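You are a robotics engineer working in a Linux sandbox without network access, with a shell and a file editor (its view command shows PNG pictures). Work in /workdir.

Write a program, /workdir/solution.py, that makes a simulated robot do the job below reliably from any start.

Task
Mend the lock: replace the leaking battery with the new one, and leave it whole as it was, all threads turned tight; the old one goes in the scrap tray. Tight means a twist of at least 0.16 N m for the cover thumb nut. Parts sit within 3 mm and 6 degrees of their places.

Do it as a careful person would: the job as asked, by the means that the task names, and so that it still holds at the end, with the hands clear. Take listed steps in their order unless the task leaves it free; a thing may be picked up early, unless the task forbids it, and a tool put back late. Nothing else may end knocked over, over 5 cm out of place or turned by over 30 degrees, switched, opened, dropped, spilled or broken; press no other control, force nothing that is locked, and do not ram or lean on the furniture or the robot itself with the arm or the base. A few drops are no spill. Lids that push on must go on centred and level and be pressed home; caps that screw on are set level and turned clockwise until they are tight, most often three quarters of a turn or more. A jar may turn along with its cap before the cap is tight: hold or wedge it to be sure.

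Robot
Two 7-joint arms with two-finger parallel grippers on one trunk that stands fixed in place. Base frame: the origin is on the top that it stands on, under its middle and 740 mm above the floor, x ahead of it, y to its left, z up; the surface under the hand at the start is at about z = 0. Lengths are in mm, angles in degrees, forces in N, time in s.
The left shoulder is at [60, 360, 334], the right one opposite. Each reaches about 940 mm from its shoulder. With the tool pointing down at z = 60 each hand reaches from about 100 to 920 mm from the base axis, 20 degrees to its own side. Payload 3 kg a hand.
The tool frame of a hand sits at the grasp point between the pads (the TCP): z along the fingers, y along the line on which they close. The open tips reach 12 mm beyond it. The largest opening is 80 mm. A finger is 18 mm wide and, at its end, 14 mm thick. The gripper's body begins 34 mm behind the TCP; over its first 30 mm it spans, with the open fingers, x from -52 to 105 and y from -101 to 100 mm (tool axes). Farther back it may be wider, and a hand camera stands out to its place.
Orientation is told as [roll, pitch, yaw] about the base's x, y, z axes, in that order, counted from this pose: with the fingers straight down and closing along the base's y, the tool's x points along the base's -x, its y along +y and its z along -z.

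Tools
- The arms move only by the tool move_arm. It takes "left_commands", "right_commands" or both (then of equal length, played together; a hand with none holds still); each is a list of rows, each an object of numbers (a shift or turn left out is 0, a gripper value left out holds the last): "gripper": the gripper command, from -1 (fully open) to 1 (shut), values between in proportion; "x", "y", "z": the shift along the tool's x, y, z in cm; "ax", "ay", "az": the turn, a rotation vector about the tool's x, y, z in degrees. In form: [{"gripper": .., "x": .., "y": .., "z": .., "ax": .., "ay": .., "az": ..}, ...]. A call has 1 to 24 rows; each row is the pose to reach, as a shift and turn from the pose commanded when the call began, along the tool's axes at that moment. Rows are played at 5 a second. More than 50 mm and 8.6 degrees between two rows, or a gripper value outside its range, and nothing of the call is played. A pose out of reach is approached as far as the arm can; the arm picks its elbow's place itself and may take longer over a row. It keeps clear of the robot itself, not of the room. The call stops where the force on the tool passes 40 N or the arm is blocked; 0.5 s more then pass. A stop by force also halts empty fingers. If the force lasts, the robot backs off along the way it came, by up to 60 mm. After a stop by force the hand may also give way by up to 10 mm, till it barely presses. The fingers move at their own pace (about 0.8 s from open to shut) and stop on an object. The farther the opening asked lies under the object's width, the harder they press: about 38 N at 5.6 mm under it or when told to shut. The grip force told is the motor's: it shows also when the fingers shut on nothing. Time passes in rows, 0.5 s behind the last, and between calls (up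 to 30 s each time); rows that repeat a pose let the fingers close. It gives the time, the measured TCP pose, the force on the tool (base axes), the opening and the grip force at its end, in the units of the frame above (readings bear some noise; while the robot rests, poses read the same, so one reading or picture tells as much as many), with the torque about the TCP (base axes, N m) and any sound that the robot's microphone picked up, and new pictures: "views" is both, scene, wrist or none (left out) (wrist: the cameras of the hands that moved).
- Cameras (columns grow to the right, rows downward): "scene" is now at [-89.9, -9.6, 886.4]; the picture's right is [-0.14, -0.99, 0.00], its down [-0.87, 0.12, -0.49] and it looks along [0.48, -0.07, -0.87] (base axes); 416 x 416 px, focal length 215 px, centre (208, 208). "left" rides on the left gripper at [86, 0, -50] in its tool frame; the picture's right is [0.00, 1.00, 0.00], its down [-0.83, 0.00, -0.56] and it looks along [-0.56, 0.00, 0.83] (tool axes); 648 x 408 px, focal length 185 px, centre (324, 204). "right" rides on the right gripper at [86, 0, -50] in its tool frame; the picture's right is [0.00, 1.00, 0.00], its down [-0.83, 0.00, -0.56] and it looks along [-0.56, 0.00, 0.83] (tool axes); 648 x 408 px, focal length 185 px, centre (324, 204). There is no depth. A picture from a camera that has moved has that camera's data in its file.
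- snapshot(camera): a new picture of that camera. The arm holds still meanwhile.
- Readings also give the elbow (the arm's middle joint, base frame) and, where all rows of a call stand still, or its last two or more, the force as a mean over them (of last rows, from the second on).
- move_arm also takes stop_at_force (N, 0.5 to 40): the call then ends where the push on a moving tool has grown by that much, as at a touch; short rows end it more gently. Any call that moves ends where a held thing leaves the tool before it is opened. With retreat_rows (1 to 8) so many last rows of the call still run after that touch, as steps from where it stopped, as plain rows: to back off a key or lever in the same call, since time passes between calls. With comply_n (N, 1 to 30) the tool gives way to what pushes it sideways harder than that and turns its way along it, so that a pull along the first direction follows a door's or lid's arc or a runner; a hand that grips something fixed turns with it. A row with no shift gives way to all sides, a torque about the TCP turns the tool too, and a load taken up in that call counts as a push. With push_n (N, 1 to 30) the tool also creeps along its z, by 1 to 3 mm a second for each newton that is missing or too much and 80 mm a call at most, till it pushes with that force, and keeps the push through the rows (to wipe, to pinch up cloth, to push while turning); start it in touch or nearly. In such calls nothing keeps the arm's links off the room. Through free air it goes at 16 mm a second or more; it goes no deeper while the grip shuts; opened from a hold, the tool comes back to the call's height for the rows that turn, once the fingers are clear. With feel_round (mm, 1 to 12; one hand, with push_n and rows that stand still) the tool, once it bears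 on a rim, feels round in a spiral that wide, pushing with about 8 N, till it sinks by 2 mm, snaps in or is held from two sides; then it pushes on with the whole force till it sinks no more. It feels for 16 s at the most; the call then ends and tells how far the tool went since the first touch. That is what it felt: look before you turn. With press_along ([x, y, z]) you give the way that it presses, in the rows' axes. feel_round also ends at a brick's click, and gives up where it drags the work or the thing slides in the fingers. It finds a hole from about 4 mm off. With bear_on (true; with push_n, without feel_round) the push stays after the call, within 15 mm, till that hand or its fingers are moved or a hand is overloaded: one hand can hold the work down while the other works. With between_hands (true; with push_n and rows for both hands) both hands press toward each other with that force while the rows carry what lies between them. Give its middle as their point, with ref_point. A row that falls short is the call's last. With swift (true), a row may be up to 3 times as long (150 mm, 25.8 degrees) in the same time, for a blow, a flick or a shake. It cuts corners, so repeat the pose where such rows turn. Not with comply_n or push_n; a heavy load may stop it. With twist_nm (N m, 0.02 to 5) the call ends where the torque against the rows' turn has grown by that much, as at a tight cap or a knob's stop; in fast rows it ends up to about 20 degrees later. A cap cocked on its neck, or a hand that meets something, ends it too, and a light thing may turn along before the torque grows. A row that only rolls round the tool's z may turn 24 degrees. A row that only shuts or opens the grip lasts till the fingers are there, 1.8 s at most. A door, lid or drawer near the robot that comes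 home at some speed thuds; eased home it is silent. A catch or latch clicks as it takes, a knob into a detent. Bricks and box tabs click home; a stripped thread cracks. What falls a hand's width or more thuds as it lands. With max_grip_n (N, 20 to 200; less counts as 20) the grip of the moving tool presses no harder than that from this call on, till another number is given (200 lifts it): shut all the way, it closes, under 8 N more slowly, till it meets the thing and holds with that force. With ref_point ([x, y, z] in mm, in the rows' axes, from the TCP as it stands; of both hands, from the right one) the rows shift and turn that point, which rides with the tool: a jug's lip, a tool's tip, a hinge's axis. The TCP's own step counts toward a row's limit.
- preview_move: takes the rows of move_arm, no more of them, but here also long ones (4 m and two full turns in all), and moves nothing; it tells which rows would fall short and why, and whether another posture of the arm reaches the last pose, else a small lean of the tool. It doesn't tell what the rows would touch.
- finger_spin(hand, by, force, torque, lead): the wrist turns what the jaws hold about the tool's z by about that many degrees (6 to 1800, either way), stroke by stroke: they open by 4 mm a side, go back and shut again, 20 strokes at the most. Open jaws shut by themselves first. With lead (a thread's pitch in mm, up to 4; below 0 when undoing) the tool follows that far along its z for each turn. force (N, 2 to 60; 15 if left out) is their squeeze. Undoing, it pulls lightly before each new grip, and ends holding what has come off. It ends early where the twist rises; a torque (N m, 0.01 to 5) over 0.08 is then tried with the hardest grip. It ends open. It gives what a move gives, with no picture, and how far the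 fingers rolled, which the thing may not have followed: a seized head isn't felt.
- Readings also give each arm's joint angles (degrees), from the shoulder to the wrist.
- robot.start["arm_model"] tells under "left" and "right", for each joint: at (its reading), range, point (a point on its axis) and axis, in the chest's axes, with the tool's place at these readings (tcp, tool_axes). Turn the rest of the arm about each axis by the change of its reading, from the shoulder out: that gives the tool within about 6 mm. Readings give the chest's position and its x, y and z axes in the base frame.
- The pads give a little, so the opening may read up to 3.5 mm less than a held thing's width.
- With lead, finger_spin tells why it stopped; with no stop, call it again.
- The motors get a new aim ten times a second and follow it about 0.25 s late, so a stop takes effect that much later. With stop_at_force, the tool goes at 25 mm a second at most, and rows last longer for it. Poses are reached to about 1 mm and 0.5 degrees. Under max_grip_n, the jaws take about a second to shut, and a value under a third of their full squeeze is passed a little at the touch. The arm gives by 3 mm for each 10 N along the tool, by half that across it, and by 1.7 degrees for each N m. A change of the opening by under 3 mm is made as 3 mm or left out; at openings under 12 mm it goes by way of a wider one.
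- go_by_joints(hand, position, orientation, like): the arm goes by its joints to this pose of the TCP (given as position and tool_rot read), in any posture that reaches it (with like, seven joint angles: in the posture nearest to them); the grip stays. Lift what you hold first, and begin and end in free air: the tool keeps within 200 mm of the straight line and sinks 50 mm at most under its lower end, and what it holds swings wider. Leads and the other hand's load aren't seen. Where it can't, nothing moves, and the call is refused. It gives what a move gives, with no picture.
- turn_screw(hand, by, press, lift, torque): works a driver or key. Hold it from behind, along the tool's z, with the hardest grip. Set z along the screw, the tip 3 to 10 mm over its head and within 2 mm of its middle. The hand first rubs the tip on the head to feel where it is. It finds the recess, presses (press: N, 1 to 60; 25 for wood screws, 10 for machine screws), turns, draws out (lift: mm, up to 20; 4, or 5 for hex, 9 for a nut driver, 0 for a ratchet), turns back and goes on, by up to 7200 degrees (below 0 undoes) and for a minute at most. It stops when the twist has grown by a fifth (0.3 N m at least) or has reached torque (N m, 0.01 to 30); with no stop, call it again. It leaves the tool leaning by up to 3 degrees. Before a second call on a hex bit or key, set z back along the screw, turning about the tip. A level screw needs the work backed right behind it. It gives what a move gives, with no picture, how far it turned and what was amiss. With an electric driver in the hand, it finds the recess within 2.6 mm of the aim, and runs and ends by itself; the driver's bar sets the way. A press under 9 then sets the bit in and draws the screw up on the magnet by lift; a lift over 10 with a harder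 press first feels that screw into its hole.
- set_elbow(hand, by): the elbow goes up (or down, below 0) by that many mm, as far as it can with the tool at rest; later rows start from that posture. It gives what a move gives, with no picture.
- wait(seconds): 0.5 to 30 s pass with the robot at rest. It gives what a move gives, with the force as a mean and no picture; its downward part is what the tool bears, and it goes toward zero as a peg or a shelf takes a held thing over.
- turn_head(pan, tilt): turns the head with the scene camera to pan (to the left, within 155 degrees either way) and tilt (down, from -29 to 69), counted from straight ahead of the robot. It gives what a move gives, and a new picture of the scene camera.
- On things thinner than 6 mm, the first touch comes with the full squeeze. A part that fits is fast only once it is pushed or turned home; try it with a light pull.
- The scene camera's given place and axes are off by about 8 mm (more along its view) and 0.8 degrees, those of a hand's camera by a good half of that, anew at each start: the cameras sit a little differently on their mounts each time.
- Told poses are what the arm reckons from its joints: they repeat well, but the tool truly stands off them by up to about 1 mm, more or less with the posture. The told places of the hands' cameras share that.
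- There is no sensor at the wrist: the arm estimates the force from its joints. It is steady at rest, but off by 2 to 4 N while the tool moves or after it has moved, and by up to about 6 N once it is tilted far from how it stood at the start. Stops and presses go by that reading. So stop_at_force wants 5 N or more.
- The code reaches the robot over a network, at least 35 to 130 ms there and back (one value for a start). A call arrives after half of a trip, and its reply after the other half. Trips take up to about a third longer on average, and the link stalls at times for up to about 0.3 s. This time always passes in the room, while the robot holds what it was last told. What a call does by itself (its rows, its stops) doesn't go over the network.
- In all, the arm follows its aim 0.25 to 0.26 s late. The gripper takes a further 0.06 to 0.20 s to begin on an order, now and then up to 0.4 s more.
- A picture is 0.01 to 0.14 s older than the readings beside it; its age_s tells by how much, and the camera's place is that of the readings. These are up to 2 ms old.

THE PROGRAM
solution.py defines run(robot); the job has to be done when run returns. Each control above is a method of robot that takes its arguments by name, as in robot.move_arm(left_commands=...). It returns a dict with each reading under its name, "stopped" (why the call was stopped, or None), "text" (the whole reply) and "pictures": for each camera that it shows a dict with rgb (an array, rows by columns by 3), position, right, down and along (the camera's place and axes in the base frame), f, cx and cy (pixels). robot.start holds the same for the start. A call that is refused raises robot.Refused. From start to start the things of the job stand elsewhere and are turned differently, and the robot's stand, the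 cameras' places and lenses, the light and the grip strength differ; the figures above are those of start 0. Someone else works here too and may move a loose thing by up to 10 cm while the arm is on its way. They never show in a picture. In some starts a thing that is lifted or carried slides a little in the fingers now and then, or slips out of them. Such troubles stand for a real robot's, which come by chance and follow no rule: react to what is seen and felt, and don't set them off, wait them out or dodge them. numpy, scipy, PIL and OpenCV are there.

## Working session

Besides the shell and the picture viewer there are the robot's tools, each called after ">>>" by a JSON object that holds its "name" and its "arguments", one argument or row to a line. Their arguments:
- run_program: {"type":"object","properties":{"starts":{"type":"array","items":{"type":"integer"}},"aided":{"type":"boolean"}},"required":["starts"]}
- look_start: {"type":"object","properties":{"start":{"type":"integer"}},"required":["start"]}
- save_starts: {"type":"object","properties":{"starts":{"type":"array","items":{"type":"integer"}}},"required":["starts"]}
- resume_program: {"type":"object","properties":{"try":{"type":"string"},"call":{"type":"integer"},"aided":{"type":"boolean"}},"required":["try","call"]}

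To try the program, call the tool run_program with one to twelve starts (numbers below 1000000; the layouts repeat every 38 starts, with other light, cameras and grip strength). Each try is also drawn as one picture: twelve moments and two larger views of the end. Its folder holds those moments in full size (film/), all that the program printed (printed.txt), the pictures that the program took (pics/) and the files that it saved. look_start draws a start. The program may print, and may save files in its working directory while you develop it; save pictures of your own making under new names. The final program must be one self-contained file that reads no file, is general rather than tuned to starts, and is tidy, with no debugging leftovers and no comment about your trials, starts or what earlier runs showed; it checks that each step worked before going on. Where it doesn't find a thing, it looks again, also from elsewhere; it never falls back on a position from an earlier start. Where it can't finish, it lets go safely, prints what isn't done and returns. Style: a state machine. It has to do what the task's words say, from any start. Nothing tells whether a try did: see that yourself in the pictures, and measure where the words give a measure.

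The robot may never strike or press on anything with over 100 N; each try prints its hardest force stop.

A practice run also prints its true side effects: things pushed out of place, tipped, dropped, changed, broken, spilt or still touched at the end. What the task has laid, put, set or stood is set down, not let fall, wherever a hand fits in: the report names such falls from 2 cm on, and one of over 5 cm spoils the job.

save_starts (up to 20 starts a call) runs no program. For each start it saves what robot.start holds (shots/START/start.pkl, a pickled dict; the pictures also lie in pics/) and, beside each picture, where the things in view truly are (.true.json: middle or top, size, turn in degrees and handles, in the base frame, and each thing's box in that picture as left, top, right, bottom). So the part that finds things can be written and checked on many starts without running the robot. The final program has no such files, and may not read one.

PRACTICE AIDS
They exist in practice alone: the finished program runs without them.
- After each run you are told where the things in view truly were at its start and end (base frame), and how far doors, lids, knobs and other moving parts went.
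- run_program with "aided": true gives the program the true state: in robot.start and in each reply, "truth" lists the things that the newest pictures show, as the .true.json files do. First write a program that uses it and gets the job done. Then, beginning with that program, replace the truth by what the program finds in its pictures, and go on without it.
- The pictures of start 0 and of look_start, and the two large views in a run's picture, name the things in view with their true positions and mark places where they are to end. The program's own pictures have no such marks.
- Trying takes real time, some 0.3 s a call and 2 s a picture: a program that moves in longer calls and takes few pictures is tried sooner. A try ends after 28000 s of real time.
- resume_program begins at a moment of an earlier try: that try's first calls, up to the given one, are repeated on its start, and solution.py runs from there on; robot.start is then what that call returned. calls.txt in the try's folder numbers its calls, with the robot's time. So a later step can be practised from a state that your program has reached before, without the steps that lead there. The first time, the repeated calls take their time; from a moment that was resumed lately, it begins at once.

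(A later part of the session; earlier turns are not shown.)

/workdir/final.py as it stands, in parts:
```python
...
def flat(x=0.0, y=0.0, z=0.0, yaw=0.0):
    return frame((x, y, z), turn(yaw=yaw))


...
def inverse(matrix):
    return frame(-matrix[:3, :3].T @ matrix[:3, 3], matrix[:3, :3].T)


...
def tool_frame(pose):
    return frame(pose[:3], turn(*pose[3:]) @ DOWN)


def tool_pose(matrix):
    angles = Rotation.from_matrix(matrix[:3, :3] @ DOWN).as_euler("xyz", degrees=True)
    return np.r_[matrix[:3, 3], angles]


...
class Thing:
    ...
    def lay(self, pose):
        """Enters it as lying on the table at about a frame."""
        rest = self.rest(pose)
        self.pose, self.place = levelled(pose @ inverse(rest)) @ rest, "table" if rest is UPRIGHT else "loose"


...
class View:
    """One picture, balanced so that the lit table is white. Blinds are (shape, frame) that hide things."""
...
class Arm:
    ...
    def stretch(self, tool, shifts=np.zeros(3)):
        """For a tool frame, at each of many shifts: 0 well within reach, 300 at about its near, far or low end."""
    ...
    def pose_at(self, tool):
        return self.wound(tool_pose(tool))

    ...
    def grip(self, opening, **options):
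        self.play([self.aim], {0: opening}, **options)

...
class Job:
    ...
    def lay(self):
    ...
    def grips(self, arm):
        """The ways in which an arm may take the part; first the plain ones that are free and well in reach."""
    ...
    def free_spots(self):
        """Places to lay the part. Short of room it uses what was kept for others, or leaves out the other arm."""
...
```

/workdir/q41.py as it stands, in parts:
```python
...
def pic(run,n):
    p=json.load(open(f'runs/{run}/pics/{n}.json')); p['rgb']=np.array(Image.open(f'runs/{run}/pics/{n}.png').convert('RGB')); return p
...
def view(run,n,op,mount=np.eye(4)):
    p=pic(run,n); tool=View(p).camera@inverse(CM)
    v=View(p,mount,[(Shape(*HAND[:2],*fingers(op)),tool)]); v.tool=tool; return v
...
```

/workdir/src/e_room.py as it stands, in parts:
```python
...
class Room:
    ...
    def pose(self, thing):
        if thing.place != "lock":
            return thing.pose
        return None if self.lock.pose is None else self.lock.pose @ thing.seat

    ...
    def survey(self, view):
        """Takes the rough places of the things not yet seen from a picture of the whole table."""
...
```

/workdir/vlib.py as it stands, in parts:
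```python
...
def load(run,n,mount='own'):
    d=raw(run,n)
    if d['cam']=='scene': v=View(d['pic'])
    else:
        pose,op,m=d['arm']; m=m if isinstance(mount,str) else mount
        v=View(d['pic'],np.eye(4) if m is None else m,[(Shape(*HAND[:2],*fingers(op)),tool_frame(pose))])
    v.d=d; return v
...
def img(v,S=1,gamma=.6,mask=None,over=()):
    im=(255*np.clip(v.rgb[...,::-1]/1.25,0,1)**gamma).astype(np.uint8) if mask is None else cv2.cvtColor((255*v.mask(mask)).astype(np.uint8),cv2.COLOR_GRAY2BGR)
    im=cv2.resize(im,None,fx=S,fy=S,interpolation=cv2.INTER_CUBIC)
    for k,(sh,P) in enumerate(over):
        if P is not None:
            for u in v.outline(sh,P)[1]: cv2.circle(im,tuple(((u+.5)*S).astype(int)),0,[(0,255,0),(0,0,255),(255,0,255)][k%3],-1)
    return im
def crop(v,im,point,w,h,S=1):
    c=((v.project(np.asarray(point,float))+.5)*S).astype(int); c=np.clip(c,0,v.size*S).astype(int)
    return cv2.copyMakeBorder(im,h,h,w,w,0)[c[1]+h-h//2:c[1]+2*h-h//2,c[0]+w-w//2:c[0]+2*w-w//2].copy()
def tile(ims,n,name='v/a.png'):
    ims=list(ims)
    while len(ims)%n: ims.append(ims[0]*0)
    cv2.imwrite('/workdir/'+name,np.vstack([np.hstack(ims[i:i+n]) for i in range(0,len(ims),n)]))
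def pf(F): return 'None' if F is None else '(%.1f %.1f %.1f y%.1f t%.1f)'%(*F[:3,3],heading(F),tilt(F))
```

```bash
cd /workdir; ls runs/057_start137; cat runs/057_start137/printed.txt | head -40; cat runs/057_start137/*.true.json 2>/dev/null | head -50; cat src/b_things.py; cat vlib.py; sed -n 232,250p src/e_room.py >/dev/null; grep -n "def crowding" -A45 src/e_room.py
```

```text
calls.txt
film
film.png
pics
printed.txt
solution.py
LAY (cover): the left arm can't reach a place for it
LAY (cover): the left arm can't reach a place for it
LAY (cover): the left arm can't reach a place for it
LAY (cover): the left arm can't reach a place for it
LAY (cover): the left arm can't reach a place for it
LAY (cover): the left arm can't reach a place for it
LAY (cover): the left arm can't reach a place for it
LAY (cover): the left arm can't reach a place for it
LAY (cover): the left arm can't reach a place for it
LAY (cover): the left arm can't reach a place for it
LAY (cover): the left arm can't reach a place for it
LAY (cover): the left arm can't reach a place for it
LAY (cover): the left arm can't reach a place for it
The job is not done. The old battery is in the scrap tray, the new one is in the lock. Not fitted or not fast: lever, thumb turn, far nut, near nut, cover.


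# ---------------------------------------------------------------- the things of the job
# The lock's x runs from its battery end to its thumb turn end, its y along the lever, its z up from
# the table. A part has the same axes and its origin in its foot.

# Hue, its spread, and the ramps (from 0 to 1) of saturation and of value, the lit table being white.
COLOURS = {
    "wood": (28, 14, (0.2, 0.45), (0.03, 0.08)),
    "yellow": (47, 7, (0.2, 0.8), (0.08, 0.16)),
    "orange": (27, 8, (0.3, 0.85), (0.1, 0.3)),
    "red": (2, 10, (0.2, 0.45), (0.05, 0.12)),
    "green": (135, 30, (0.25, 0.5), (0.02, 0.05)),
    "blue": (215, 15, (0.25, 0.55), (0.1, 0.25)),
    "grey": (0, 180, (0.55, 0.4), (0.8, 0.62)),
    "drab": (0, 180, (0.8, 0.65), (0.8, 0.62)),
    "black": (0, 180, (-1, 0), (0.3, 0.14)),
}


@dataclass(eq=False)
class Thing:
    name: str
    shape: Shape
    looks: list                 # (shape, colour): the outlines to go by; no colour is any edge
    period: float = 180.0       # the turn after which it is the same again
    place: str = "astray"       # astray (to be found), table, loose (toppled or elsewhere), lock, tray or hand
    pose: np.ndarray = None
    rests: tuple = (UPRIGHT,)   # the frames in which it can lie; a quarter turn of pitch brings it nearer upright
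    guises: tuple = (UPRIGHT,)  # those of them that are searched for one by one
    misses: tuple = ()          # the frames at which close views did not show it

    def rest(self, pose):
        """The way of lying that is nearest to a frame."""
        return min(self.rests, key=lambda rest: tilt(pose @ inverse(rest)))

    def lay(self, pose):
        """Enters it as lying on the table at about a frame."""
        rest = self.rest(pose)
        self.pose, self.place = levelled(pose @ inverse(rest)) @ rest, "table" if rest is UPRIGHT else "loose"


@dataclass(eq=False)
class Part(Thing):
    seat: np.ndarray = None     # its frame in the lock
    grip: np.ndarray = None     # the tool's frame in the part
    width: float = 0.0          # between the fingers
    opening: float = 0.0        # of the fingers while they pass it
    lead_in: float = 0.0        # how far over its seat it meets its pins, spindle or brackets
    fastening: str = None       # snap or thread
    fast: bool = False          # it was felt to go home

    def side_grip(self, rest, pitch, yaw=0.0):
        """The tool's frame in the part, and the width there, to take its last prism as it lies toppled.

        After a quarter turn the fingertips still about clear the table.
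        """
        x, y, z = apply(rest, self.shape.corners[-1]).T
        along = min(x.mean(), x.max() - 12, x.min() + 25) if pitch else x.mean()
        tool = [along, y.mean(), max(z.mean(), z.max() - 16, 16.5), 0, pitch, yaw]
        return inverse(rest) @ tool_frame(tool), np.ptp(y)


def make_part(name, prisms, colour, seat, grip, width, opening, lead_in, sides=(), rolls=(), **more):
    """Sides are the yaws of the faces on which the part may land; rolls add those too long to be gripped across."""
    shape = Shape(*prisms)
    aside, over = ([shape.rested(turn(pitch=pitch) @ turn(yaw=yaw)) for yaw in sides] for pitch in (-90, 180))
    edgewise = [shape.rested(turn(roll, 0, yaw)) for roll in rolls for yaw in (0, 180)]
    lopsided, period = len(prisms) > 1, min(more.get("period", 180), 180)
    guises = edgewise[:1] + [rest for rest, yaw in zip(aside, sides) if lopsided or yaw < period]
    guises += over[:lopsided or colour is None]
    more = {"looks": [(shape, colour)], "place": "lock", **more,
            "rests": (UPRIGHT, *aside, *over, *edgewise), "guises": (UPRIGHT, *guises)}
    return Part(name, shape, seat=flat(seat[0], 0, seat[1]), grip=tool_frame([0, 0, grip[0], 0, 0, grip[1]]),
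                width=width, opening=opening, lead_in=lead_in, **more)


BLOCK = Shape(box(299.5, 109.5, 0, 36))
BLOCK_TOP = Shape(box(299.5, 109.5, 36, 36))
WORKS = Shape(box(262, 49, 36, 41), box(110, 36, 41, 48, -48), box(56, 36, 41, 50, 70),
              box(24, 24, 41, 60, 26), box(8, 8, 60, 96, 26), box(6, 6, 50, 86, 70),
              *(box(9, 9, 41, 86, x) for x in (-116, 116)), *(box(5, 5, 41, 68, -22.5, y) for y in (-20, 20)))
CIRCUIT = Shape(box(57, 41, 42, 43.6, 76))
COVER = [box(270, 58.3, 0, 36)]
WINDOW = Shape(box(70, 36, 36, 36, -55))
LEVER = [box(18.5, 124.4, 30, 42, 0, 52.4), box(18, 8.5, 2.2, 30, 0, 109.5), box(21.8, 21.8, 1.6, 30)]
KNOB = [box(12.6, 29.8, 1.4, 21.5)]
KNOB_FACES = (frame((0, 0, 1.4), DOWN), 1), (flat(z=21.5), -1)      # the one with the socket, and the top
BATTERY = [box(104.5, 29.8, 0.8, 16.3)]
LABEL = flat(-28, 0, 16.5)
BATTERY_TOP = Shape(box(104.5, 29.8, 16.3, 16.3))
NUT = [cylinder(12.1, 3.5, 14.3)]
THREAD_TURNS, THREAD_LENGTH = 6, 6.0
TRAY = Shape(box(150, 100, 0, 4), *(box(150, 3, 4, 30, 0, y) for y in (-48.5, 48.5)),
             *(box(3, 100, 4, 30, x) for x in (-73.5, 73.5)))
TRAY_OUTSIDE = Shape(rounded(150.4, 100.3, 10, 6, 28.7))
TRAY_FLOOR = 4.0
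BOARD = Shape(cylinder(125, 0, 8))
PAGE = Shape(box(420, 315, 0, 0))
PAGE_REST = frame((0, -8, 132), turn(roll=56))
LEAFLET = Shape(*(box(500, 220 - 20 * k, 0, 30 * k + 30, 0, 10 * k - 10) for k in range(9)))
PILLARS = Shape(cylinder(45, 0, 500), *(cylinder(75, 0, 400, 60, y) for y in (-360, 360)))
HAND = [box(44, 204, -50, -34), box(64, 208, -110, -50, -3), box(26, 40, -92, -47, -41),
        box(77, 36, -68, -49, 58.5), box(94, 36, -100, -68, 67), box(90, 90, -260, -110)]
SIGHT = np.linspace([0, 0, 6], [86, 0, -120], 10)
WRIST = np.array([[0, 0, -170.0], [0, 0, -230], [0, 0, -290]])       # its axis, also as the hand backs off
TUMBLE = (-32, 53)              # the tool's pitch when it takes a toppled part, and when it sets it down


def make_parts():
    """The lock's parts in the order in which they come off, and the new battery."""
    return [
        make_part("lever", LEVER, "black", (26, 74), (26, -90), 22.7, 38, 22, (0, 180), period=360, fastening="snap"),
        make_part("thumb turn", KNOB, "red", (70, 74), (15, -90), 12.5, 30, 12,
                  range(0, 360, 90), fastening="snap"),
        *(make_part(name, NUT, "yellow", (x, 73), (14, 0), 23.3, 36, 13, range(0, 360, 45), period=45,
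                    fastening="thread") for name, x in (("far nut", 116), ("near nut", -116))),
        make_part("cover", COVER, None, (0, 37), (31, 0), 57.9, 74, 32, period=360,
                  looks=[(WINDOW, "black"), (Shape(*COVER), None)]),
        make_part("clamp", [box(17.8, 49.3, 0.5, 10.2)], "orange", (-22.5, 58), (13.8, 0), 49.3, 64, 11, (0, 180)),
        make_part("old battery", BATTERY, None, (-48, 41), (16, 0), 29.5, 44, 8, (0, 180), (90, -90), period=360,
                  looks=[(Shape(*BATTERY), "grey"), (BATTERY_TOP, None)]),
        make_part("new battery", BATTERY, "blue", (-48, 41), (16, 0), 29.5, 44, 8, (0, 180), (90, -90), period=360,
                  place="astray"),
    ]


def fingers(opening):
    """The open fingers in the tool's frame."""
    return [box(length, width, foot, top, 0, side * (opening + width) / 2) for side in (-1, 1)
            for length, width, foot, top in ((19, 14, -8, 12), (20, 26, -20, -8), (24, 44, -34, -20))]


@lru_cache
def hand_points(opening):
    """Points that fill the hand, and the camera's line of sight while it hovers."""
    return np.r_[Shape(*HAND, *fingers(opening)).filling, SIGHT]
exec(open('/workdir/final.py').read())
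import pickle,glob,time,os
TN={'lever':'door lever','thumb turn':'thumb turn','cover':'lock cover','clamp':'battery clamp','old battery':'leaking battery','new battery':'new battery','near nut':'cover thumb nut','far nut':'cover thumb nut','lock':'door lock','scrap tray':'scrap tray','leaflet':'leaflet'}
def raw(run,n):
    d=pickle.load(open(f'/workdir/runs/{run}/p{n:03d}.pkl','rb')); d['pic']['rgb']=cv2.imdecode(d['png'],1); return d
def load(run,n,mount='own'):
    d=raw(run,n)
    if d['cam']=='scene': v=View(d['pic'])
    else:
        pose,op,m=d['arm']; m=m if isinstance(mount,str) else mount
        v=View(d['pic'],np.eye(4) if m is None else m,[(Shape(*HAND[:2],*fingers(op)),tool_frame(pose))])
    v.d=d; return v
def mkroom(v):
    r=Room(); r.by={t.name:t for t in (r.lock,r.tray,r.leaflet,*r.parts)}
    for k,(pl,po) in v.d['things'].items(): r.by[k].place,r.by[k].pose=pl,po
    return r
def truth(v,name,near=None):
    ts=[t for t in v.d['truth'] or () if t['name']==TN[name]]
    if not ts: return None
    t=ts[0] if near is None else min(ts,key=lambda t:np.linalg.norm(np.array(t['centre'][:2])-near[:2,3]))
    return flat(*t['centre'][:2],t['foot_top_z'][0],t['yaw'])@flat(0,-51.7*(name=='lever'))
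def err(T,P,period=360):
    if T is None or P is None: return 'None'
    d=inverse(T)@P; return '%.1f %.1f %.1f y%.1f t%.0f'%(*d[:3,3],wrap(heading(d),period),tilt(d))
def img(v,S=1,gamma=.6,mask=None,over=()):
    im=(255*np.clip(v.rgb[...,::-1]/1.25,0,1)**gamma).astype(np.uint8) if mask is None else cv2.cvtColor((255*v.mask(mask)).astype(np.uint8),cv2.COLOR_GRAY2BGR)
    im=cv2.resize(im,None,fx=S,fy=S,interpolation=cv2.INTER_CUBIC)
    for k,(sh,P) in enumerate(over):
        if P is not None:
            for u in v.outline(sh,P)[1]: cv2.circle(im,tuple(((u+.5)*S).astype(int)),0,[(0,255,0),(0,0,255),(255,0,255)][k%3],-1)
    return im
def crop(v,im,point,w,h,S=1):
    c=((v.project(np.asarray(point,float))+.5)*S).astype(int); c=np.clip(c,0,v.size*S).astype(int)
    return cv2.copyMakeBorder(im,h,h,w,w,0)[c[1]+h-h//2:c[1]+2*h-h//2,c[0]+w-w//2:c[0]+2*w-w//2].copy()
def tile(ims,n,name='v/a.png'):
    ims=list(ims)
    while len(ims)%n: ims.append(ims[0]*0)
    cv2.imwrite('/workdir/'+name,np.vstack([np.hstack(ims[i:i+n]) for i in range(0,len(ims),n)]))
def pf(F): return 'None' if F is None else '(%.1f %.1f %.1f y%.1f t%.1f)'%(*F[:3,3],heading(F),tilt(F))
297:    def crowding(self, points):
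298-        """How far the points of a body reach into the room that the wall and the robot's pillars need."""
299-        gaps = np.linalg.norm(points[:, None, :2] - [(0, 0), (60, 360), (60, -360)], axis=2) - (55, 100, 100)
300-        return max(-gaps.min(), 3 * self.past_wall(points))
301-
302-    def hindrance(self, part, hand):
303-        """Another loose part that is in the way of the points of a hand, or None. It is not to be laid there again."""
304-        hand = hand[:-len(SIGHT)].clip([-np.inf, -np.inf, 0])
305-        for other in self.parts:
306-            if other is not part and other.place in ("table", "loose"):
307-                if self.depth(self.heights([(other.shape, other.pose)], 0), hand) > 4:
308-                    self.shunned.append((other.shape, other.pose))
309-                    return other
310-        return None
311-
312-    def cleared(self, pose):
313-        """The pose, raised as far as the open hand needs."""
314-        points = apply(tool_frame(pose), hand_points(80))
315-        return shifted(pose, max(self.depth(self.heights(self.solids(), 20), points) + 20, 0))
316-
317-    def routes(self, arm, goal, opening, part, held, sag, lowest):
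318-        """Paths to a goal, the best first. They pass over what is in the way, and else keep to the lowest height."""
319-        grid, paths = self.heights(self.solids(part), 15).clip(lowest - 15 - sag), []
320-        wide = self.heights(self.solids(part), self.GIRTH)
321-        load = np.zeros((1, 3)) if part is None else apply(held, part.shape.filling) + [0, 0, sag]
322-        body, way = np.r_[load, hand_points(opening)], np.abs(goal - arm.aim)
323-        length = np.linalg.norm(way[:2])
324-        for bulge in (0, 50, -50, 100, -100, 160, -160)[:7 if max(length, 2 * way[3:].max()) > 80 else 1]:
325-            path = arm.sweep(goal, int((length + abs(bulge) + 2 * way[3:].max()) / 10) + 2, bulge)
326-            points = np.array([apply(tool_frame(pose), body) for pose in path])
327-            wrists = np.array([apply(tool_frame(pose), WRIST) for pose in path])
328-            needed = path[:, 2] + np.maximum(self.depth(grid, points), self.depth(wide, wrists)) + 15
329-            needed = np.maximum(needed, 0 if part else min(arm.aim[2], goal[2]))
330-            needed[[0, -1]] = np.maximum(needed[[0, -1]], [arm.aim[2], goal[2]])
331-            apart = np.abs(np.subtract.outer(*[np.arange(len(path))] * 2))
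332-            path[:, 2] = (needed - 15 * np.maximum(apart - 1, 0)).max(1)
333-            cost = path[:, 2].mean() + 0.06 * abs(bulge) + max(arm.stretch(tool_frame(pose)) for pose in path) / 3
334-            cost += 1000 * self.height_at(self.pillars, points[:, :len(load)]).any() + 50 * self.past_wall(points)
335-            paths.append((cost, np.vstack([path, goal])))
336-        paths.sort(key=lambda pair: pair[0])
337-        return [path for cost, path in paths if cost < paths[0][0] + 400]
338-
339-    def claims(self, part, arm):
340-        """The room that is kept for the fingers beside what is taken before a part, and for the cover."""
341-        later = self.parts[self.parts.index(part) + 1:]
342-        claims = [(other, other.pose) for other in self.parts
```

```bash
cd /workdir; head -c 1500 runs/057_start137/calls.txt; echo; tail -50 runs/057_start137/calls.txt | cut -c1-200; cat runs/057_start145/printed.txt; cat runs/057_start140/printed.txt
```

```text
1 1.6 s move_arm
2 3.8 s go_by_joints
3 5.0 s move_arm
4 7.4 s go_by_joints
5 8.5 s turn_head
6 11.6 s go_by_joints
7 11.7 s preview_move
8 11.9 s preview_move
9 16.1 s move_arm
10 16.1 s snapshot
11 16.3 s preview_move
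12 16.4 s preview_move
13 20.4 s move_arm
14 20.4 s snapshot
15 20.5 s preview_move
16 20.7 s preview_move
17 24.2 s move_arm
18 25.3 s wait
19 26.1 s move_arm
20 26.1 s snapshot
21 30.8 s move_arm
22 32.5 s move_arm
23 37.3 s go_by_joints
24 37.4 s preview_move
25 37.5 s preview_move
26 40.8 s move_arm
27 41.8 s wait
28 41.9 s snapshot
29 42.0 s preview_move
30 42.1 s preview_move
31 45.7 s move_arm
32 45.8 s snapshot
33 45.9 s preview_move
34 46.0 s preview_move
35 49.4 s move_arm
36 49.5 s snapshot
37 52.2 s preview_move
38 55.8 s move_arm
39 59.4 s move_arm
40 61.6 s go_by_joints
41 63.7 s go_by_joints
42 63.8 s preview_move
43 63.9 s preview_move
44 67.3 s move_arm
45 67.3 s snapshot
46 67.4 s preview_move
47 67.6 s preview_move
48 71.1 s move_arm
49 71.2 s snapshot
50 71.3 s preview_move
51 71.4 s preview_move
52 74.8 s move_arm
53 74.8 s snapshot
54 77.2 s preview_move
55 77.3 s preview_move
56 79.7 s move_arm
57 79.8 s snapshot
58 79.9 s preview_move
59 80.0 s preview_move
60 83.4 s move_arm
61 83.5 s snapshot
62 83.6 s preview_move
63 83.7 s preview_move
64 87.5 s move_arm
65 87.5 s snapshot
66 94.8 s preview_move
67 97.4 s move_arm
68 99.4 s go_by_joints
69 101.5 s go_by_joints
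70 101.9 s preview_move
71 102.1 s preview_move
72 105.7 s move_arm
73 10
331 563.0 s move_arm
332 563.0 s snapshot
333 570.5 s preview_move
334 570.6 s preview_move
335 574.0 s move_arm
336 577.4 s move_arm
337 577.5 s snapshot
338 579.0 s move_arm
339 581.6 s move_arm
340 583.2 s move_arm
341 583.3 s snapshot
342 584.5 s move_arm
343 584.5 s preview_move
344 584.7 s preview_move
345 588.7 s move_arm
346 592.7 s move_arm
347 592.8 s snapshot
348 593.8 s move_arm
349 596.1 s move_arm
350 597.1 s move_arm
351 598.7 s move_arm
352 598.8 s snapshot
353 599.5 s preview_move
354 599.7 s preview_move
355 604.0 s move_arm
356 604.1 s snapshot
357 605.4 s move_arm
358 608.0 s move_arm
359 609.7 s move_arm
360 609.7 s snapshot
361 611.4 s move_arm
362 614.5 s wait
363 617.6 s wait
364 621.0 s wait
365 623.7 s wait
366 626.7 s wait
367 629.8 s wait
368 632.7 s wait
369 635.7 s wait
370 638.6 s wait
371 641.6 s wait
372 644.5 s wait
373 647.4 s wait
374 650.9 s move_arm
375 651.8 s move_arm
376 652.8 s move_arm
377 654.4 s move_arm
378 654.5 s preview_move
379 657.3 s move_arm
380 659.7 s go_by_joints
LAY (cover): the left arm can't reach a place for it
LAY (cover): the left arm can't reach a place for it
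LAY (cover): the left arm can't reach a place for it
LAY (cover): the left arm can't reach a place for it
LAY (cover): the left arm can't reach a place for it
LAY (cover): the left arm can't reach a place for it
LAY (cover): the left arm can't reach a place for it
LAY (cover): the left arm can't reach a place for it
LAY (cover): the left arm can't reach a place for it
LAY (cover): the left arm can't reach a place for it
LAY (cover): the left arm can't reach a place for it
LAY (cover): the left arm can't reach a place for it
LAY (cover): the left arm can't reach a place for it
The job is not done. The old battery is in the scrap tray, the new one is in the lock. Not fitted or not fast: lever, thumb turn, far nut, near nut, cover.
LAY (far nut): it slipped out of the fingers
UNSCREW (far nut): row 2 steps farther than a row can; nothing moved
UNSCREW (far nut): row 2 steps farther than a row can; nothing moved
UNSCREW (far nut): row 2 steps farther than a row can; nothing moved
UNSCREW (far nut): row 2 steps farther than a row can; nothing moved
UNSCREW (far nut): row 2 steps farther than a row can; nothing moved
UNSCREW (far nut): row 5 steps farther than a row can; nothing moved
UNSCREW (far nut): row 2 steps farther than a row can; nothing moved
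UNSCREW (far nut): row 2 steps farther than a row can; nothing moved
UNSCREW (far nut): row 2 steps farther than a row can; nothing moved
UNSCREW (far nut): row 2 steps farther than a row can; nothing moved
UNSCREW (far nut): row 2 steps farther than a row can; nothing moved
UNSCREW (far nut): row 2 steps farther than a row can; nothing moved
The job is not done. The old battery is not in the scrap tray, the new one is not in the lock. Not fitted or not fast: lever, thumb turn, far nut.
```

View /workdir/runs/057_start137/film.png

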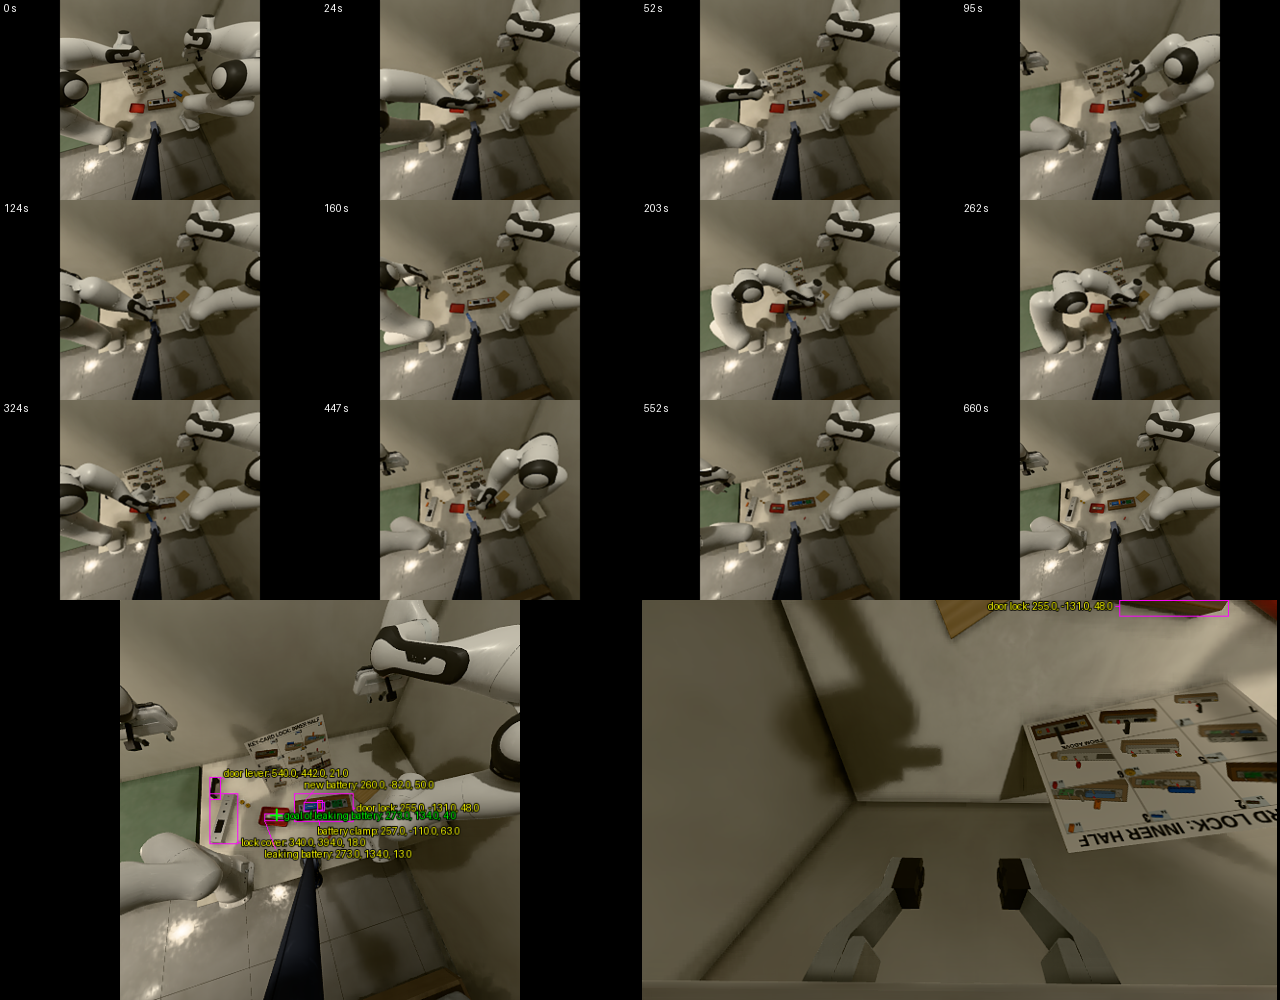

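```bash
cd /workdir; ls runs/057_start137/film; python3 - <<'E'
from q41 import *
for run in ('057_start137','057_start145'):
    print(run)
    for f in sorted(glob.glob(f'runs/{run}/pics/*.json')):
        n=os.path.basename(f)[:-5]
        if 'scene' in n: continue
        p=json.load(open(f)); 
        cam=np.eye(4); 
        p['rgb']=np.zeros((408,648,3),np.uint8)+100
        t=View(p).camera@inverse(CM)
        print(n,np.round(tool_pose(t)).astype(int).tolist(),end='; ')
    print()
E
```

```text
00_0s.png
01_24s.png
02_52s.png
03_95s.png
04_124s.png
05_160s.png
06_203s.png
07_262s.png
08_324s.png
09_447s.png
10_552s.png
11_660s.png
057_start137
000_left [568, 33, 291, 0, 0, 0]; 000_right [460, -462, 353, 0, 0, 0]; 012_left [242, -183, 171, 0, 0, -16]; 016_left [242, -121, 216, 0, 0, -119]; 023_left [243, -61, 179, 0, 0, 149]; 033_left [274, 85, 131, 0, 0, 3]; 038_left [334, 145, 176, 0, 0, -88]; 042_left [373, 206, 193, 0, 0, -172]; 054_right [257, -72, 170, 0, 0, 1]; 058_right [326, -131, 215, 0, 0, 91]; 063_right [367, -190, 180, 0, 0, 174]; 067_right [409, -400, 141, 0, 0, 139]; 072_right [411, -341, 176, 0, 0, 53]; 077_right [401, -281, 130, 0, 0, -42]; 089_left [364, -318, 86, -1, -22, -144]; 093_left [341, -333, 21, -1, -22, -145]; 099_left [159, 38, 64, 0, -15, -165]; 105_left [176, 42, 85, 0, -15, -165]; 110_left [252, -155, 170, 0, 0, 173]; 114_left [253, -156, 100, 0, 0, 173]; 123_left [591, 435, 72, 0, 0, -7]; 128_left [591, 435, 97, 0, 0, -7]; 134_left [247, -198, 159, 0, 0, 173]; 141_left [249, -199, 89, 0, 0, 173]; 147_left [96, -120, 62, 0, 0, 133]; 152_left [96, -120, 85, 0, 0, 133]; 157_left [242, -245, 157, 0, 0, -97]; 182_left [241, -246, 102, 0, 0, -124]; 190_left [380, 270, 59, 0, 0, -77]; 196_left [380, 270, 84, 0, 0, -77]; 200_left [269, -15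, 158, 0, 0, -97]; 224_left [269, -15, 103, 0, 0, -124]; 231_left [410, 301, 60, 0, 0, -97]; 236_left [409, 300, 83, 0, 0, -97]; 240_left [255, -131, 139, 0, 0, -97]; 245_left [254, -132, 69, 0, 0, -97]; 252_left [398, 389, 78, 0, 0, -17]; 260_left [395, 390, 103, 0, 0, -17]; 264_left [256, -110, 142, 0, 0, -97]; 268_left [257, -109, 72, 0, 0, -97]; 275_left [408, 451, 60, 0, 0, -116]; 282_left [410, 451, 86, 0, 0, -116]; 290_right [263, -85, 126, 0, 0, 83]; 295_right [263, -83, 56, 0, 0, 83]; 303_right [273, 135, 65, 0, 0, -110]; 308_right [273, 134, 89, 0, 0, -109]; 319_left [140, 33, 87, 0, 0, -164]; 324_left [141, 32, 17, 0, 0, -164]; 330_left [260, -82, 79, 0, 0, -97]; 335_left [260, -81, 128, 0, 0, -97]; 339_left [409, 452, 84, 0, 0, -116]; 342_left [472, 462, 140, 0, 0, -131]; 346_left [473, 400, 175, 0, 0, -45]; 351_left [474, 340, 240, 0, 0, 52]; 354_left [474, 340, 250, 0, 0, 52]; 358_left [473, 401, 295, 0, 0, -45]; 362_left [472, 461, 260, 0, 0, -131]; 367_left [396, 455, 140, 0, 0, -130]; 371_left [408, 394, 175, 0, 0, -44]; 375_left [409, 334, 130, 0, 0, 51]; 380_left [409, 452, 84, 0, 0, -116]; 385_left [410, 452, 14, 0, 0, -116]; 391_left [257, -107, 94, 0, 0, -97]; 396_left [257, -108, 144, 0, 0, -97]; 400_left [357, 388, 100, 0, 15, -17]; 404_left [340, 393, 32, 0, 15, -17]; 
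057_start145
000_left [538, 102, 345, 0, 0, 0]; 000_right [499, -337, 328, 0, 0, 0]; 014_left [213, -170, 170, 0, 1, -19]; 019_left [213, -108, 215, 0, 0, -122]; 023_left [213, -47, 180, 0, 0, 145]; 030_left [380, 219, 140, 0, 0, -169]; 035_left [345, 157, 175, 0, 0, -85]; 040_left [341, 96, 130, 0, 0, 12]; 052_right [227, -47, 169, 0, 0, 7]; 059_right [300, -105, 216, 0, 0, 97]; 064_right [350, -164, 180, 0, 0, 179]; 069_right [389, -479, 140, 0, 0, 125]; 073_right [405, -421, 176, 0, 0, 40]; 078_right [409, -361, 181, 0, 0, -55]; 083_right [280, -473, 88, -2, 30, -31]; 088_right [249, -458, 27, -2, 30, -32]; 094_right [318, -315, 66, 0, 30, -32]; 102_right [348, -334, 88, 0, 30, -32]; 115_left [242, -125, 170, 0, 0, -142]; 120_left [244, -124, 101, 0, 0, -142]; 130_left [544, 331, 72, 0, 0, -122]; 136_left [543, 331, 97, 0, 0, -122]; 142_left [271, -159, 159, 0, 0, -141]; 147_left [271, -159, 89, 0, 0, -141]; 156_left [484, 450, 61, 0, 0, -122]; 162_left [483, 450, 85, 0, 0, -122]; 169_left [300, -196, 158, 0, 0, -96]; 194_left [298, -195, 103, 0, 0, -123]; 200_left [558, 209, 61, 0, 0, -51]; 206_left [559, 209, 84, 0, 0, -51]; 210_left [153, -15, 158, 0, 0, -141]; 234_left [156, -14, 103, 0, 0, -168]; 239_left [244, 75, 59, 0, 0, -131]; 245_left [244, 75, 84, 0, 0, -131]; 252_left [228, -106, 138, 0, 0, -51]; 256_left [227, -107, 68, 0, 0, -52]; 263_left [410, 342, 77, 0, 0, -52]; 268_left [409, 342, 101, 0, 0, -52]; 272_left [213, -90, 141, 0, 0, -52]; 277_left [214, -90, 71, 0, 0, -52]; 283_left [513, 419, 59, 0, 0, -52]; 288_left [513, 419, 83, 0, 0, -52]; 293_left [197, -71, 126, 0, 0, -52]; 297_left [198, -71, 56, 0, 0, -52]; 302_left [342, 165, 64, 0, 0, 60]; 307_left [341, 162, 89, 0, 0, 61]; 312_left [321, -311, 85, 0, 0, -25]; 317_left [325, -314, 20, 0, 0, -26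]; 322_left [200, -74, 77, 0, 0, -52]; 329_left [201, -76, 126, 1, 3, -52]; 334_left [511, 420, 83, 0, 0, -51]; 338_left [499, 460, 140, 0, 0, -132]; 342_left [499, 399, 175, 0, 0, -45]; 346_left [501, 339, 130, 0, 0, 52]; 349_left [501, 339, 250, 0, 0, 52]; 354_left [499, 398, 295, 0, 0, -45]; 358_left [499, 460, 259, 0, 0, -132]; 362_left [400, 440, 139, 0, 0, -132]; 366_left [408, 378, 175, 0, 0, -47]; 370_left [409, 318, 129, 0, 0, 48]; 376_left [511, 419, 83, 0, 0, -51]; 380_left [511, 419, 13, 0, 0, -51]; 386_left [213, -91, 94, 0, 0, -52]; 394_left [214, -88, 141, 0, 0, -51]; 398_left [365, 340, 100, 0, 15, -52]; 402_left [354, 355, 33, 0, 15, -52]; 
```

```bash
cd /workdir; cat > q42.py <<'E'
from q41 import *
class Fake:
    Refused=RuntimeError
    def __init__(s):
        s.start={'text':''}
        for side,sg in (('left',1),('right',-1)):
            s.start.update({side+'_opening':80,side+'_joint angles':[5,-10,0,138,0,53,0],side+'_position':[480,300*sg,330],side+'_tool_rot':[0,0,0],side+'_elbow':[0,0,0]})
    def preview_move(s,**k): return {'text':''}
def setup(run,lock,tray,lays,cover0,cover1):
    job=Job(Fake()); room=job.room
    for f in sorted(glob.glob(f'runs/{run}/pics/*scene.json'))[1:]:
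        room.survey(View(pic(run,os.path.basename(f)[:-5])))
    room.lock.pose=flat(*lock); room.lock.place='table'; room.tray.place='table'
    print('tray',pf(room.tray.pose),'leaflet',pf(room.leaflet.pose))
    room.tray.pose=flat(*tray)
    room.old.place='tray'; room.old.pose=room.tray.pose@flat(z=4)
    for p in (room.new,room.outer[-1]): p.place,p.fast='lock',True
    for p,l in zip(room.outer,lays):
        p.lay(tool_frame([l[0],l[1],p.grip[2,3],0,0,l[2]])@inverse(p.grip))
    room.cover.lay(flat(*cover1)); job.old=(room.cover.shape,flat(*cover0))
    job.part,job.target=room.cover,'lock'; job.arm=job.taker=job.arms[0]
    return job
S={'137':('057_start137',(255,-131,0,-97),(273,134,0,-110),[(591,435,-7),(96,-120,133),(380,270,-77),(410,301,-97)],(369,398,0,-17),(340,394,0,-17)),
   '145':('057_start145',(228,-106,0,-52),(341,163,0,60),[(544,331,-122),(484,450,-122),(558,209,-51),(244,75,-131)],(392,366,0,-52),(337,378,0,-52))}
if __name__=='__main__':
  for k,a in S.items():
    job=setup(*a); room=job.room; arm=job.arm
    gs=job.grips(arm); pose=room.cover.pose
    for g in gs[:6]+[g for g in gs if g.square][:3]: print('  c%.0f'%g.cost,g.square,np.round(arm.pose_at(pose@g.tool)).astype(int).tolist(),'stretch %.0f'%arm.stretch(pose@g.tool))
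    job.grip=[g for g in gs if not g.square][0]; room.cover.place='hand'
    t=time.time(); print('free',[pf(s) for s in job.free_spots()[:4]],time.time()-t)
    room.shunned.append(job.old); print('shunned',[pf(s) for s in job.free_spots()[:4]])
E
python3 q42.py
python3 - <<'E'
from q41 import *
for run in ('057_start140',):
    for f in sorted(glob.glob(f'runs/{run}/pics/*.json')):
        n=os.path.basename(f)[:-5]
        if 'scene' in n: continue
        p=json.load(open(f)); p['rgb']=np.zeros((408,648,3),np.uint8)+100
        t=View(p).camera@inverse(CM)
        print(n,np.round(tool_pose(t)).astype(int).tolist(),end='; ')
E
echo; sed -n 170,275p runs/057_start140/calls.txt | awk '{printf "%s:%s:%s ", $1,$2,substr($4,1,4)}'
```

```text
tray (256.0 144.0 0.0 y67.3 t0.0) leaflet (543.8 -22.1 -0.0 y-76.0 t0.0)
  c46 False [340, 394, 33, 0, 15, -17] stretch 0
  c56 False [369, 385, 33, 0, 15, -17] stretch 0
  c61 False [340, 394, 34, 0, 30, -17] stretch 0
  c70 True [369, 385, 31, 0, 0, -17] stretch 268
  c71 False [311, 403, 34, 0, 30, -17] stretch 0
  c71 False [369, 385, 34, 0, 30, -17] stretch 0
  c70 True [369, 385, 31, 0, 0, -17] stretch 268
  c241 True [340, 394, 31, 0, 0, -17] stretch 542
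  c547 True [311, 403, 31, 0, 0, -17] stretch 811
free ['(395.0 390.0 0.0 y-17.0 t0.0)', '(410.0 390.0 0.0 y-17.0 t0.0)', '(410.0 375.0 0.0 y-17.0 t0.0)', '(395.0 375.0 0.0 y3.0 t0.0)'] 0.4129459857940674
shunned []
tray (340.0 158.0 0.0 y59.8 t0.0) leaflet (530.0 -177.7 -0.0 y-88.0 t0.0)
  c55 False [355, 354, 33, 0, 15, -52] stretch 0
  c58 False [337, 378, 33, 0, 15, -52] stretch 124
  c61 False [337, 378, 34, 0, 30, -52] stretch 0
  c70 False [355, 354, 34, 0, 30, -52] stretch 0
  c71 False [319, 402, 34, 0, 30, -52] stretch 0
  c129 False [337, 378, 33, 0, 15, -32] stretch 0
  c147 True [355, 354, 31, 0, 0, -52] stretch 409
  c281 True [337, 378, 31, 0, 0, -52] stretch 586
  c460 True [319, 402, 31, 0, 0, -52] stretch 742
free ['(395.0 345.0 0.0 y-52.0 t0.0)', '(410.0 345.0 0.0 y-52.0 t0.0)', '(410.0 330.0 0.0 y-52.0 t0.0)', '(395.0 345.0 0.0 y-32.0 t0.0)'] 0.6397008895874023
shunned []
000_left [520, 20, 298, 0, 0, 0]; 000_right [519, -429, 259, 0, 0, 0]; 014_left [200, -183, 170, 0, 0, -20]; 019_left [200, -122, 215, 0, 0, -124]; 023_left [201, -62, 180, 0, 0, 143]; 033_left [341, 96, 130, 0, 0, 12]; 038_left [346, 157, 176, 0, 0, -85]; 042_left [381, 217, 141, 0, 0, -169]; 056_right [240, -62, 170, 0, 0, 4]; 061_right [316, -121, 215, 0, 0, 94]; 065_right [361, -180, 180, 0, 0, 176]; 072_right [390, -481, 140, 0, 0, 125]; 077_right [406, -421, 175, 0, 0, 40]; 081_right [410, -361, 130, 0, 0, -55]; 104_left [296, -416, 94, -2, 15, 140]; 108_left [312, -425, 27, -2, 15, 140]; 116_left [470, 150, 65, 0, 15, -160]; 122_left [452, 144, 87, 0, 15, -160]; 126_left [174, -146, 171, 0, 0, 171]; 131_left [176, -145, 100, 0, 0, 171]; 138_left [425, 285, 73, 0, 0, -149]; 143_left [425, 285, 96, 0, 0, -149]; 150_left [169, -190, 160, 0, 0, -9]; 157_left [169, -190, 88, 0, 0,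 -9]; 166_left [560, 225, 61, 0, 0, 31]; 171_left [561, 224, 85, 0, 0, 31]; 179_left [161, -235, 157, 0, 0, -144]; 255_left [154, -231, 104, 0, 0, -93]; 274_left [201, -181, 170, 0, 0, -21]; 278_left [200, -120, 215, 0, 0, -124]; 283_left [202, -59, 180, 0, 0, 143]; 290_left [501, 339, 130, 0, 0, 52]; 294_left [500, 399, 175, 0, 0, -45]; 299_left [499, 459, 140, 0, 0, -132]; 302_left [500, 460, 260, 0, 0, -132]; 306_left [500, 399, 295, 0, 0, -45]; 310_left [501, 339, 250, 0, 0, 52]; 317_left [250, -299, 130, 0, 0, -19]; 322_left [200, -238, 176, 0, 0, -126]; 326_left [201, -178, 140, 0, 0, 140]; 335_left [123, -206, 159, 2, -27, -109]; 352_left [200, -188, 170, 0, 0, -21]; 356_left [200, -127, 215, 0, 0, -124]; 360_left [201, -67, 180, 0, 0, 143]; 365_left [123, -205, 159, 2, -27, -109]; 379_left [201, -188, 172, 0, 0, -21]; 385_left [199, -127, 214, 0, 0, -124]; 390_left [201, -67, 179, 0, 0, 143]; 394_left [122, -204, 159, 2, -28, -109]; 408_left [200, -188, 170, 0, 0, -21]; 412_left [200, -127, 216, 0, 1, -124]; 417_left [200, -66, 181, 0, 0, 143]; 421_left [123, -204, 159, 2, -27, -109]; 438_left [200, -188, 171, 0, 0, -21]; 442_left [200, -127, 216, 1, 0, -124]; 446_left [201, -66, 181, 0, 0, 143]; 453_left [123, -205, 159, 2, -27, -109]; 471_left [200, -188, 170, 0, 0, -21]; 475_left [199, -127, 215, 0, 0, -124]; 479_left [201, -67, 180, 0, 0, 143]; 483_left [118, -218, 163, 2, -14, -109]; 498_left [200, -188, 170, 0, 0, -21]; 502_left [200, -126, 216, 0, 0, -124]; 506_left [201, -67, 180, 0, 0, 143]; 510_left [124, -204, 159, 2, -27, -109]; 527_left [200, -189, 171, 0, 0, -21]; 531_left [200, -128, 216, 0, 0, -124]; 535_left [202, -68, 181, 0, 0, 143]; 539_left [123, -205, 159, 2, -27, -109]; 554_left [200, -187, 171, 0, 0, -20]; 558_left [200, -126, 216, 0, 0, -124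]; 564_left [201, -66, 180, 0, 0, 143]; 571_left [123, -204, 159, 2, -27, -109]; 587_left [200, -187, 170, 0, 0, -21]; 593_left [200, -127, 215, 0, 0, -124]; 597_left [201, -68, 181, 0, 0, 143]; 601_left [124, -206, 159, 2, -27, -109]; 616_left [201, -187, 171, 0, -1, -20]; 622_left [200, -127, 215, 0, 0, -124]; 626_left [201, -67, 180, 0, 0, 143]; 630_left [123, -205, 158, 2, -27, -109]; 644_left [200, -187, 170, 0, 0, -21]; 648_left [200, -126, 215, 1, 0, -124]; 652_left [201, -66, 181, 0, 0, 143]; 657_left [124, -203, 159, 2, -27, -109]; 
170:241.1:move 171:243.9:move 172:246.6:move 173:249.4:move 174:252.4:move 175:255.3:move 176:258.1:move 177:260.9:move 178:263.6:move 179:266.4:move 180:269.3:move 181:272.1:move 182:274.9:move 183:277.6:move 184:280.4:move 185:283.3:move 186:286.1:move 187:288.9:move 188:291.8:move 189:294.8:move 190:298.0:move 191:300.9:move 192:303.9:move 193:306.6:move 194:309.4:move 195:312.1:move 196:314.9:move 197:317.9:move 198:319.7:move 199:320.8:move 200:321.8:move 201:323.3:move 202:324.3:move 203:325.0:move 204:325.1:prev 205:325.1:prev 206:325.9:move 207:328.2:move 208:331.3:move 209:334.5:move 210:337.6:move 211:340.8:move 212:344.2:move 213:347.3:move 214:350.5:move 215:353.6:move 216:356.6:move 217:359.8:move 218:361.5:move 219:362.7:move 220:362.7:snap 221:363.9:move 222:364.9:wait 223:365.6:move 224:367.2:prev 225:367.3:prev 226:371.5:move 227:375.7:move 228:376.7:wait 229:377.5:move 230:378.5:wait 231:379.7:move 232:381.2:move 233:381.3:prev 234:381.5:prev 235:386.0:move 236:387.1:wait 237:387.9:move 238:387.9:snap 239:388.0:prev 240:388.1:prev 241:392.1:move 242:392.1:snap 243:392.2:prev 244:392.3:prev 245:395.9:move 246:395.9:snap 247:401.3:move 248:402.9:move 249:407.5:go_b 250:407.5:prev 251:407.6:prev 252:410.2:move 253:410.2:snap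 254:410.3:prev 255:410.4:prev 256:414.2:move 257:414.2:snap 258:414.3:prev 259:414.4:prev 260:418.0:move 261:418.0:snap 262:418.7:prev 263:420.5:move 264:420.6:snap 265:420.6:prev 266:420.8:prev 267:424.3:move 268:424.4:snap 269:424.4:prev 270:424.5:prev 271:428.3:move 272:428.3:snap 273:429.4:prev 274:429.4:prev 275:429.6:prev 
```

```bash
cd /workdir; python3 - <<'E'
from q41 import *
run='057_start140'
ims=[]
for n in ('179','255','274','278','283','317','322','326','335','365','483','657'):
    v=view(run,n+'_left',36)
    c=(161,-235,85) if n=='179' else (154,-231,90) if n=='255' else (120,-238,88)
    im=crop(v,img(v,4),c,400,320,4); cv2.putText(im,n,(5,20),0,.7,(0,255,255),2); ims.append(im)
tile(ims,4)
E
sed -n 128,170p runs/057_start140/calls.txt | awk '{printf "%s:%s:%s ", $1,$2,substr($4,1,4)}'; grep -n "def ramp" -B70 src/a_geometry.py | sed -n 1,110p
```

```text
128:171.8:snap 129:173.4:move 130:174.4:wait 131:175.2:move 132:177.8:move 133:178.7:move 134:178.8:snap 135:180.1:move 136:181.5:prev 137:181.7:prev 138:185.0:move 139:188.4:move 140:189.4:wait 141:190.2:move 142:190.2:snap 143:191.5:move 144:194.9:move 145:195.9:move 146:197.4:move 147:197.5:snap 148:197.7:prev 149:197.9:prev 150:201.5:move 151:205.0:move 152:206.1:wait 153:206.8:move 154:206.9:snap 155:208.4:move 156:211.0:move 157:212.1:move 158:212.2:prev 159:212.2:prev 160:213.0:move 161:215.6:move 162:218.3:move 163:221.2:move 164:224.0:move 165:226.7:move 166:229.5:move 167:232.2:move 168:235.0:move 169:238.0:move 170:241.1:move 20-UP = np.array([0.0, 0.0, 1.0])
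21-DOWN = np.diag([-1.0, 1.0, -1.0])
22-UPRIGHT = np.eye(4)
23-
24-
25-class Trouble(Exception):
26-    """A step went wrong and has to be tried again."""
27-
28-
29-class Blocked(Trouble):
30-    """An arm met something on its way."""
31-
32-
33-class Stuck(Exception):
34-    """A step went wrong too often."""
35-
36-
37-# ---------------------------------------------------------------- geometry
38-# A frame is a 4 x 4 matrix. A tool pose is [x, y, z, roll, pitch, yaw], the yaw not wrapped.
39-
40-def turn(roll=0.0, pitch=0.0, yaw=0.0):
41-    return Rotation.from_euler("xyz", [roll, pitch, yaw], degrees=True).as_matrix()
42-
43-
44-def frame(position=(0, 0, 0), rotation=np.eye(3)):
45-    matrix = np.eye(4)
46-    matrix[:3, :3], matrix[:3, 3] = rotation, position
47-    return matrix
48-
49-
50-def flat(x=0.0, y=0.0, z=0.0, yaw=0.0):
51-    return frame((x, y, z), turn(yaw=yaw))
52-
53-
54-def twist(six):
55-    return frame(six[:3], Rotation.from_rotvec(six[3:], degrees=True).as_matrix())
56-
57-
58-def apply(matrix, points):
59-    return np.asarray(points, float) @ matrix[:3, :3].T + matrix[:3, 3]
60-
61-
62-def inverse(matrix):
63-    return frame(-matrix[:3, :3].T @ matrix[:3, 3], matrix[:3, :3].T)
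64-
65-
66-def heading(matrix):
67-    return float(np.degrees(np.arctan2(matrix[1, 0], matrix[0, 0])))
68-
69-
70-def tilt(matrix):
71-    return float(np.degrees(np.arccos(np.clip(matrix[2, 2], -1, 1))))
72-
73-
74-def levelled(matrix):
75-    return flat(*matrix[:2, 3], 0, heading(matrix))
76-
77-
78-def distance(first, second):
79-    return float(np.linalg.norm(first[:3, 3] - second[:3, 3]))
80-
81-
82-def angle(first, second):
83-    return float(np.degrees(Rotation.from_matrix(first[:3, :3].T @ second[:3, :3]).magnitude()))
84-
85-
86-def wrap(degrees, period=360.0):
87-    return (degrees + period / 2) % period - period / 2
88-
89-
90:def ramp(values, zero, one):
```

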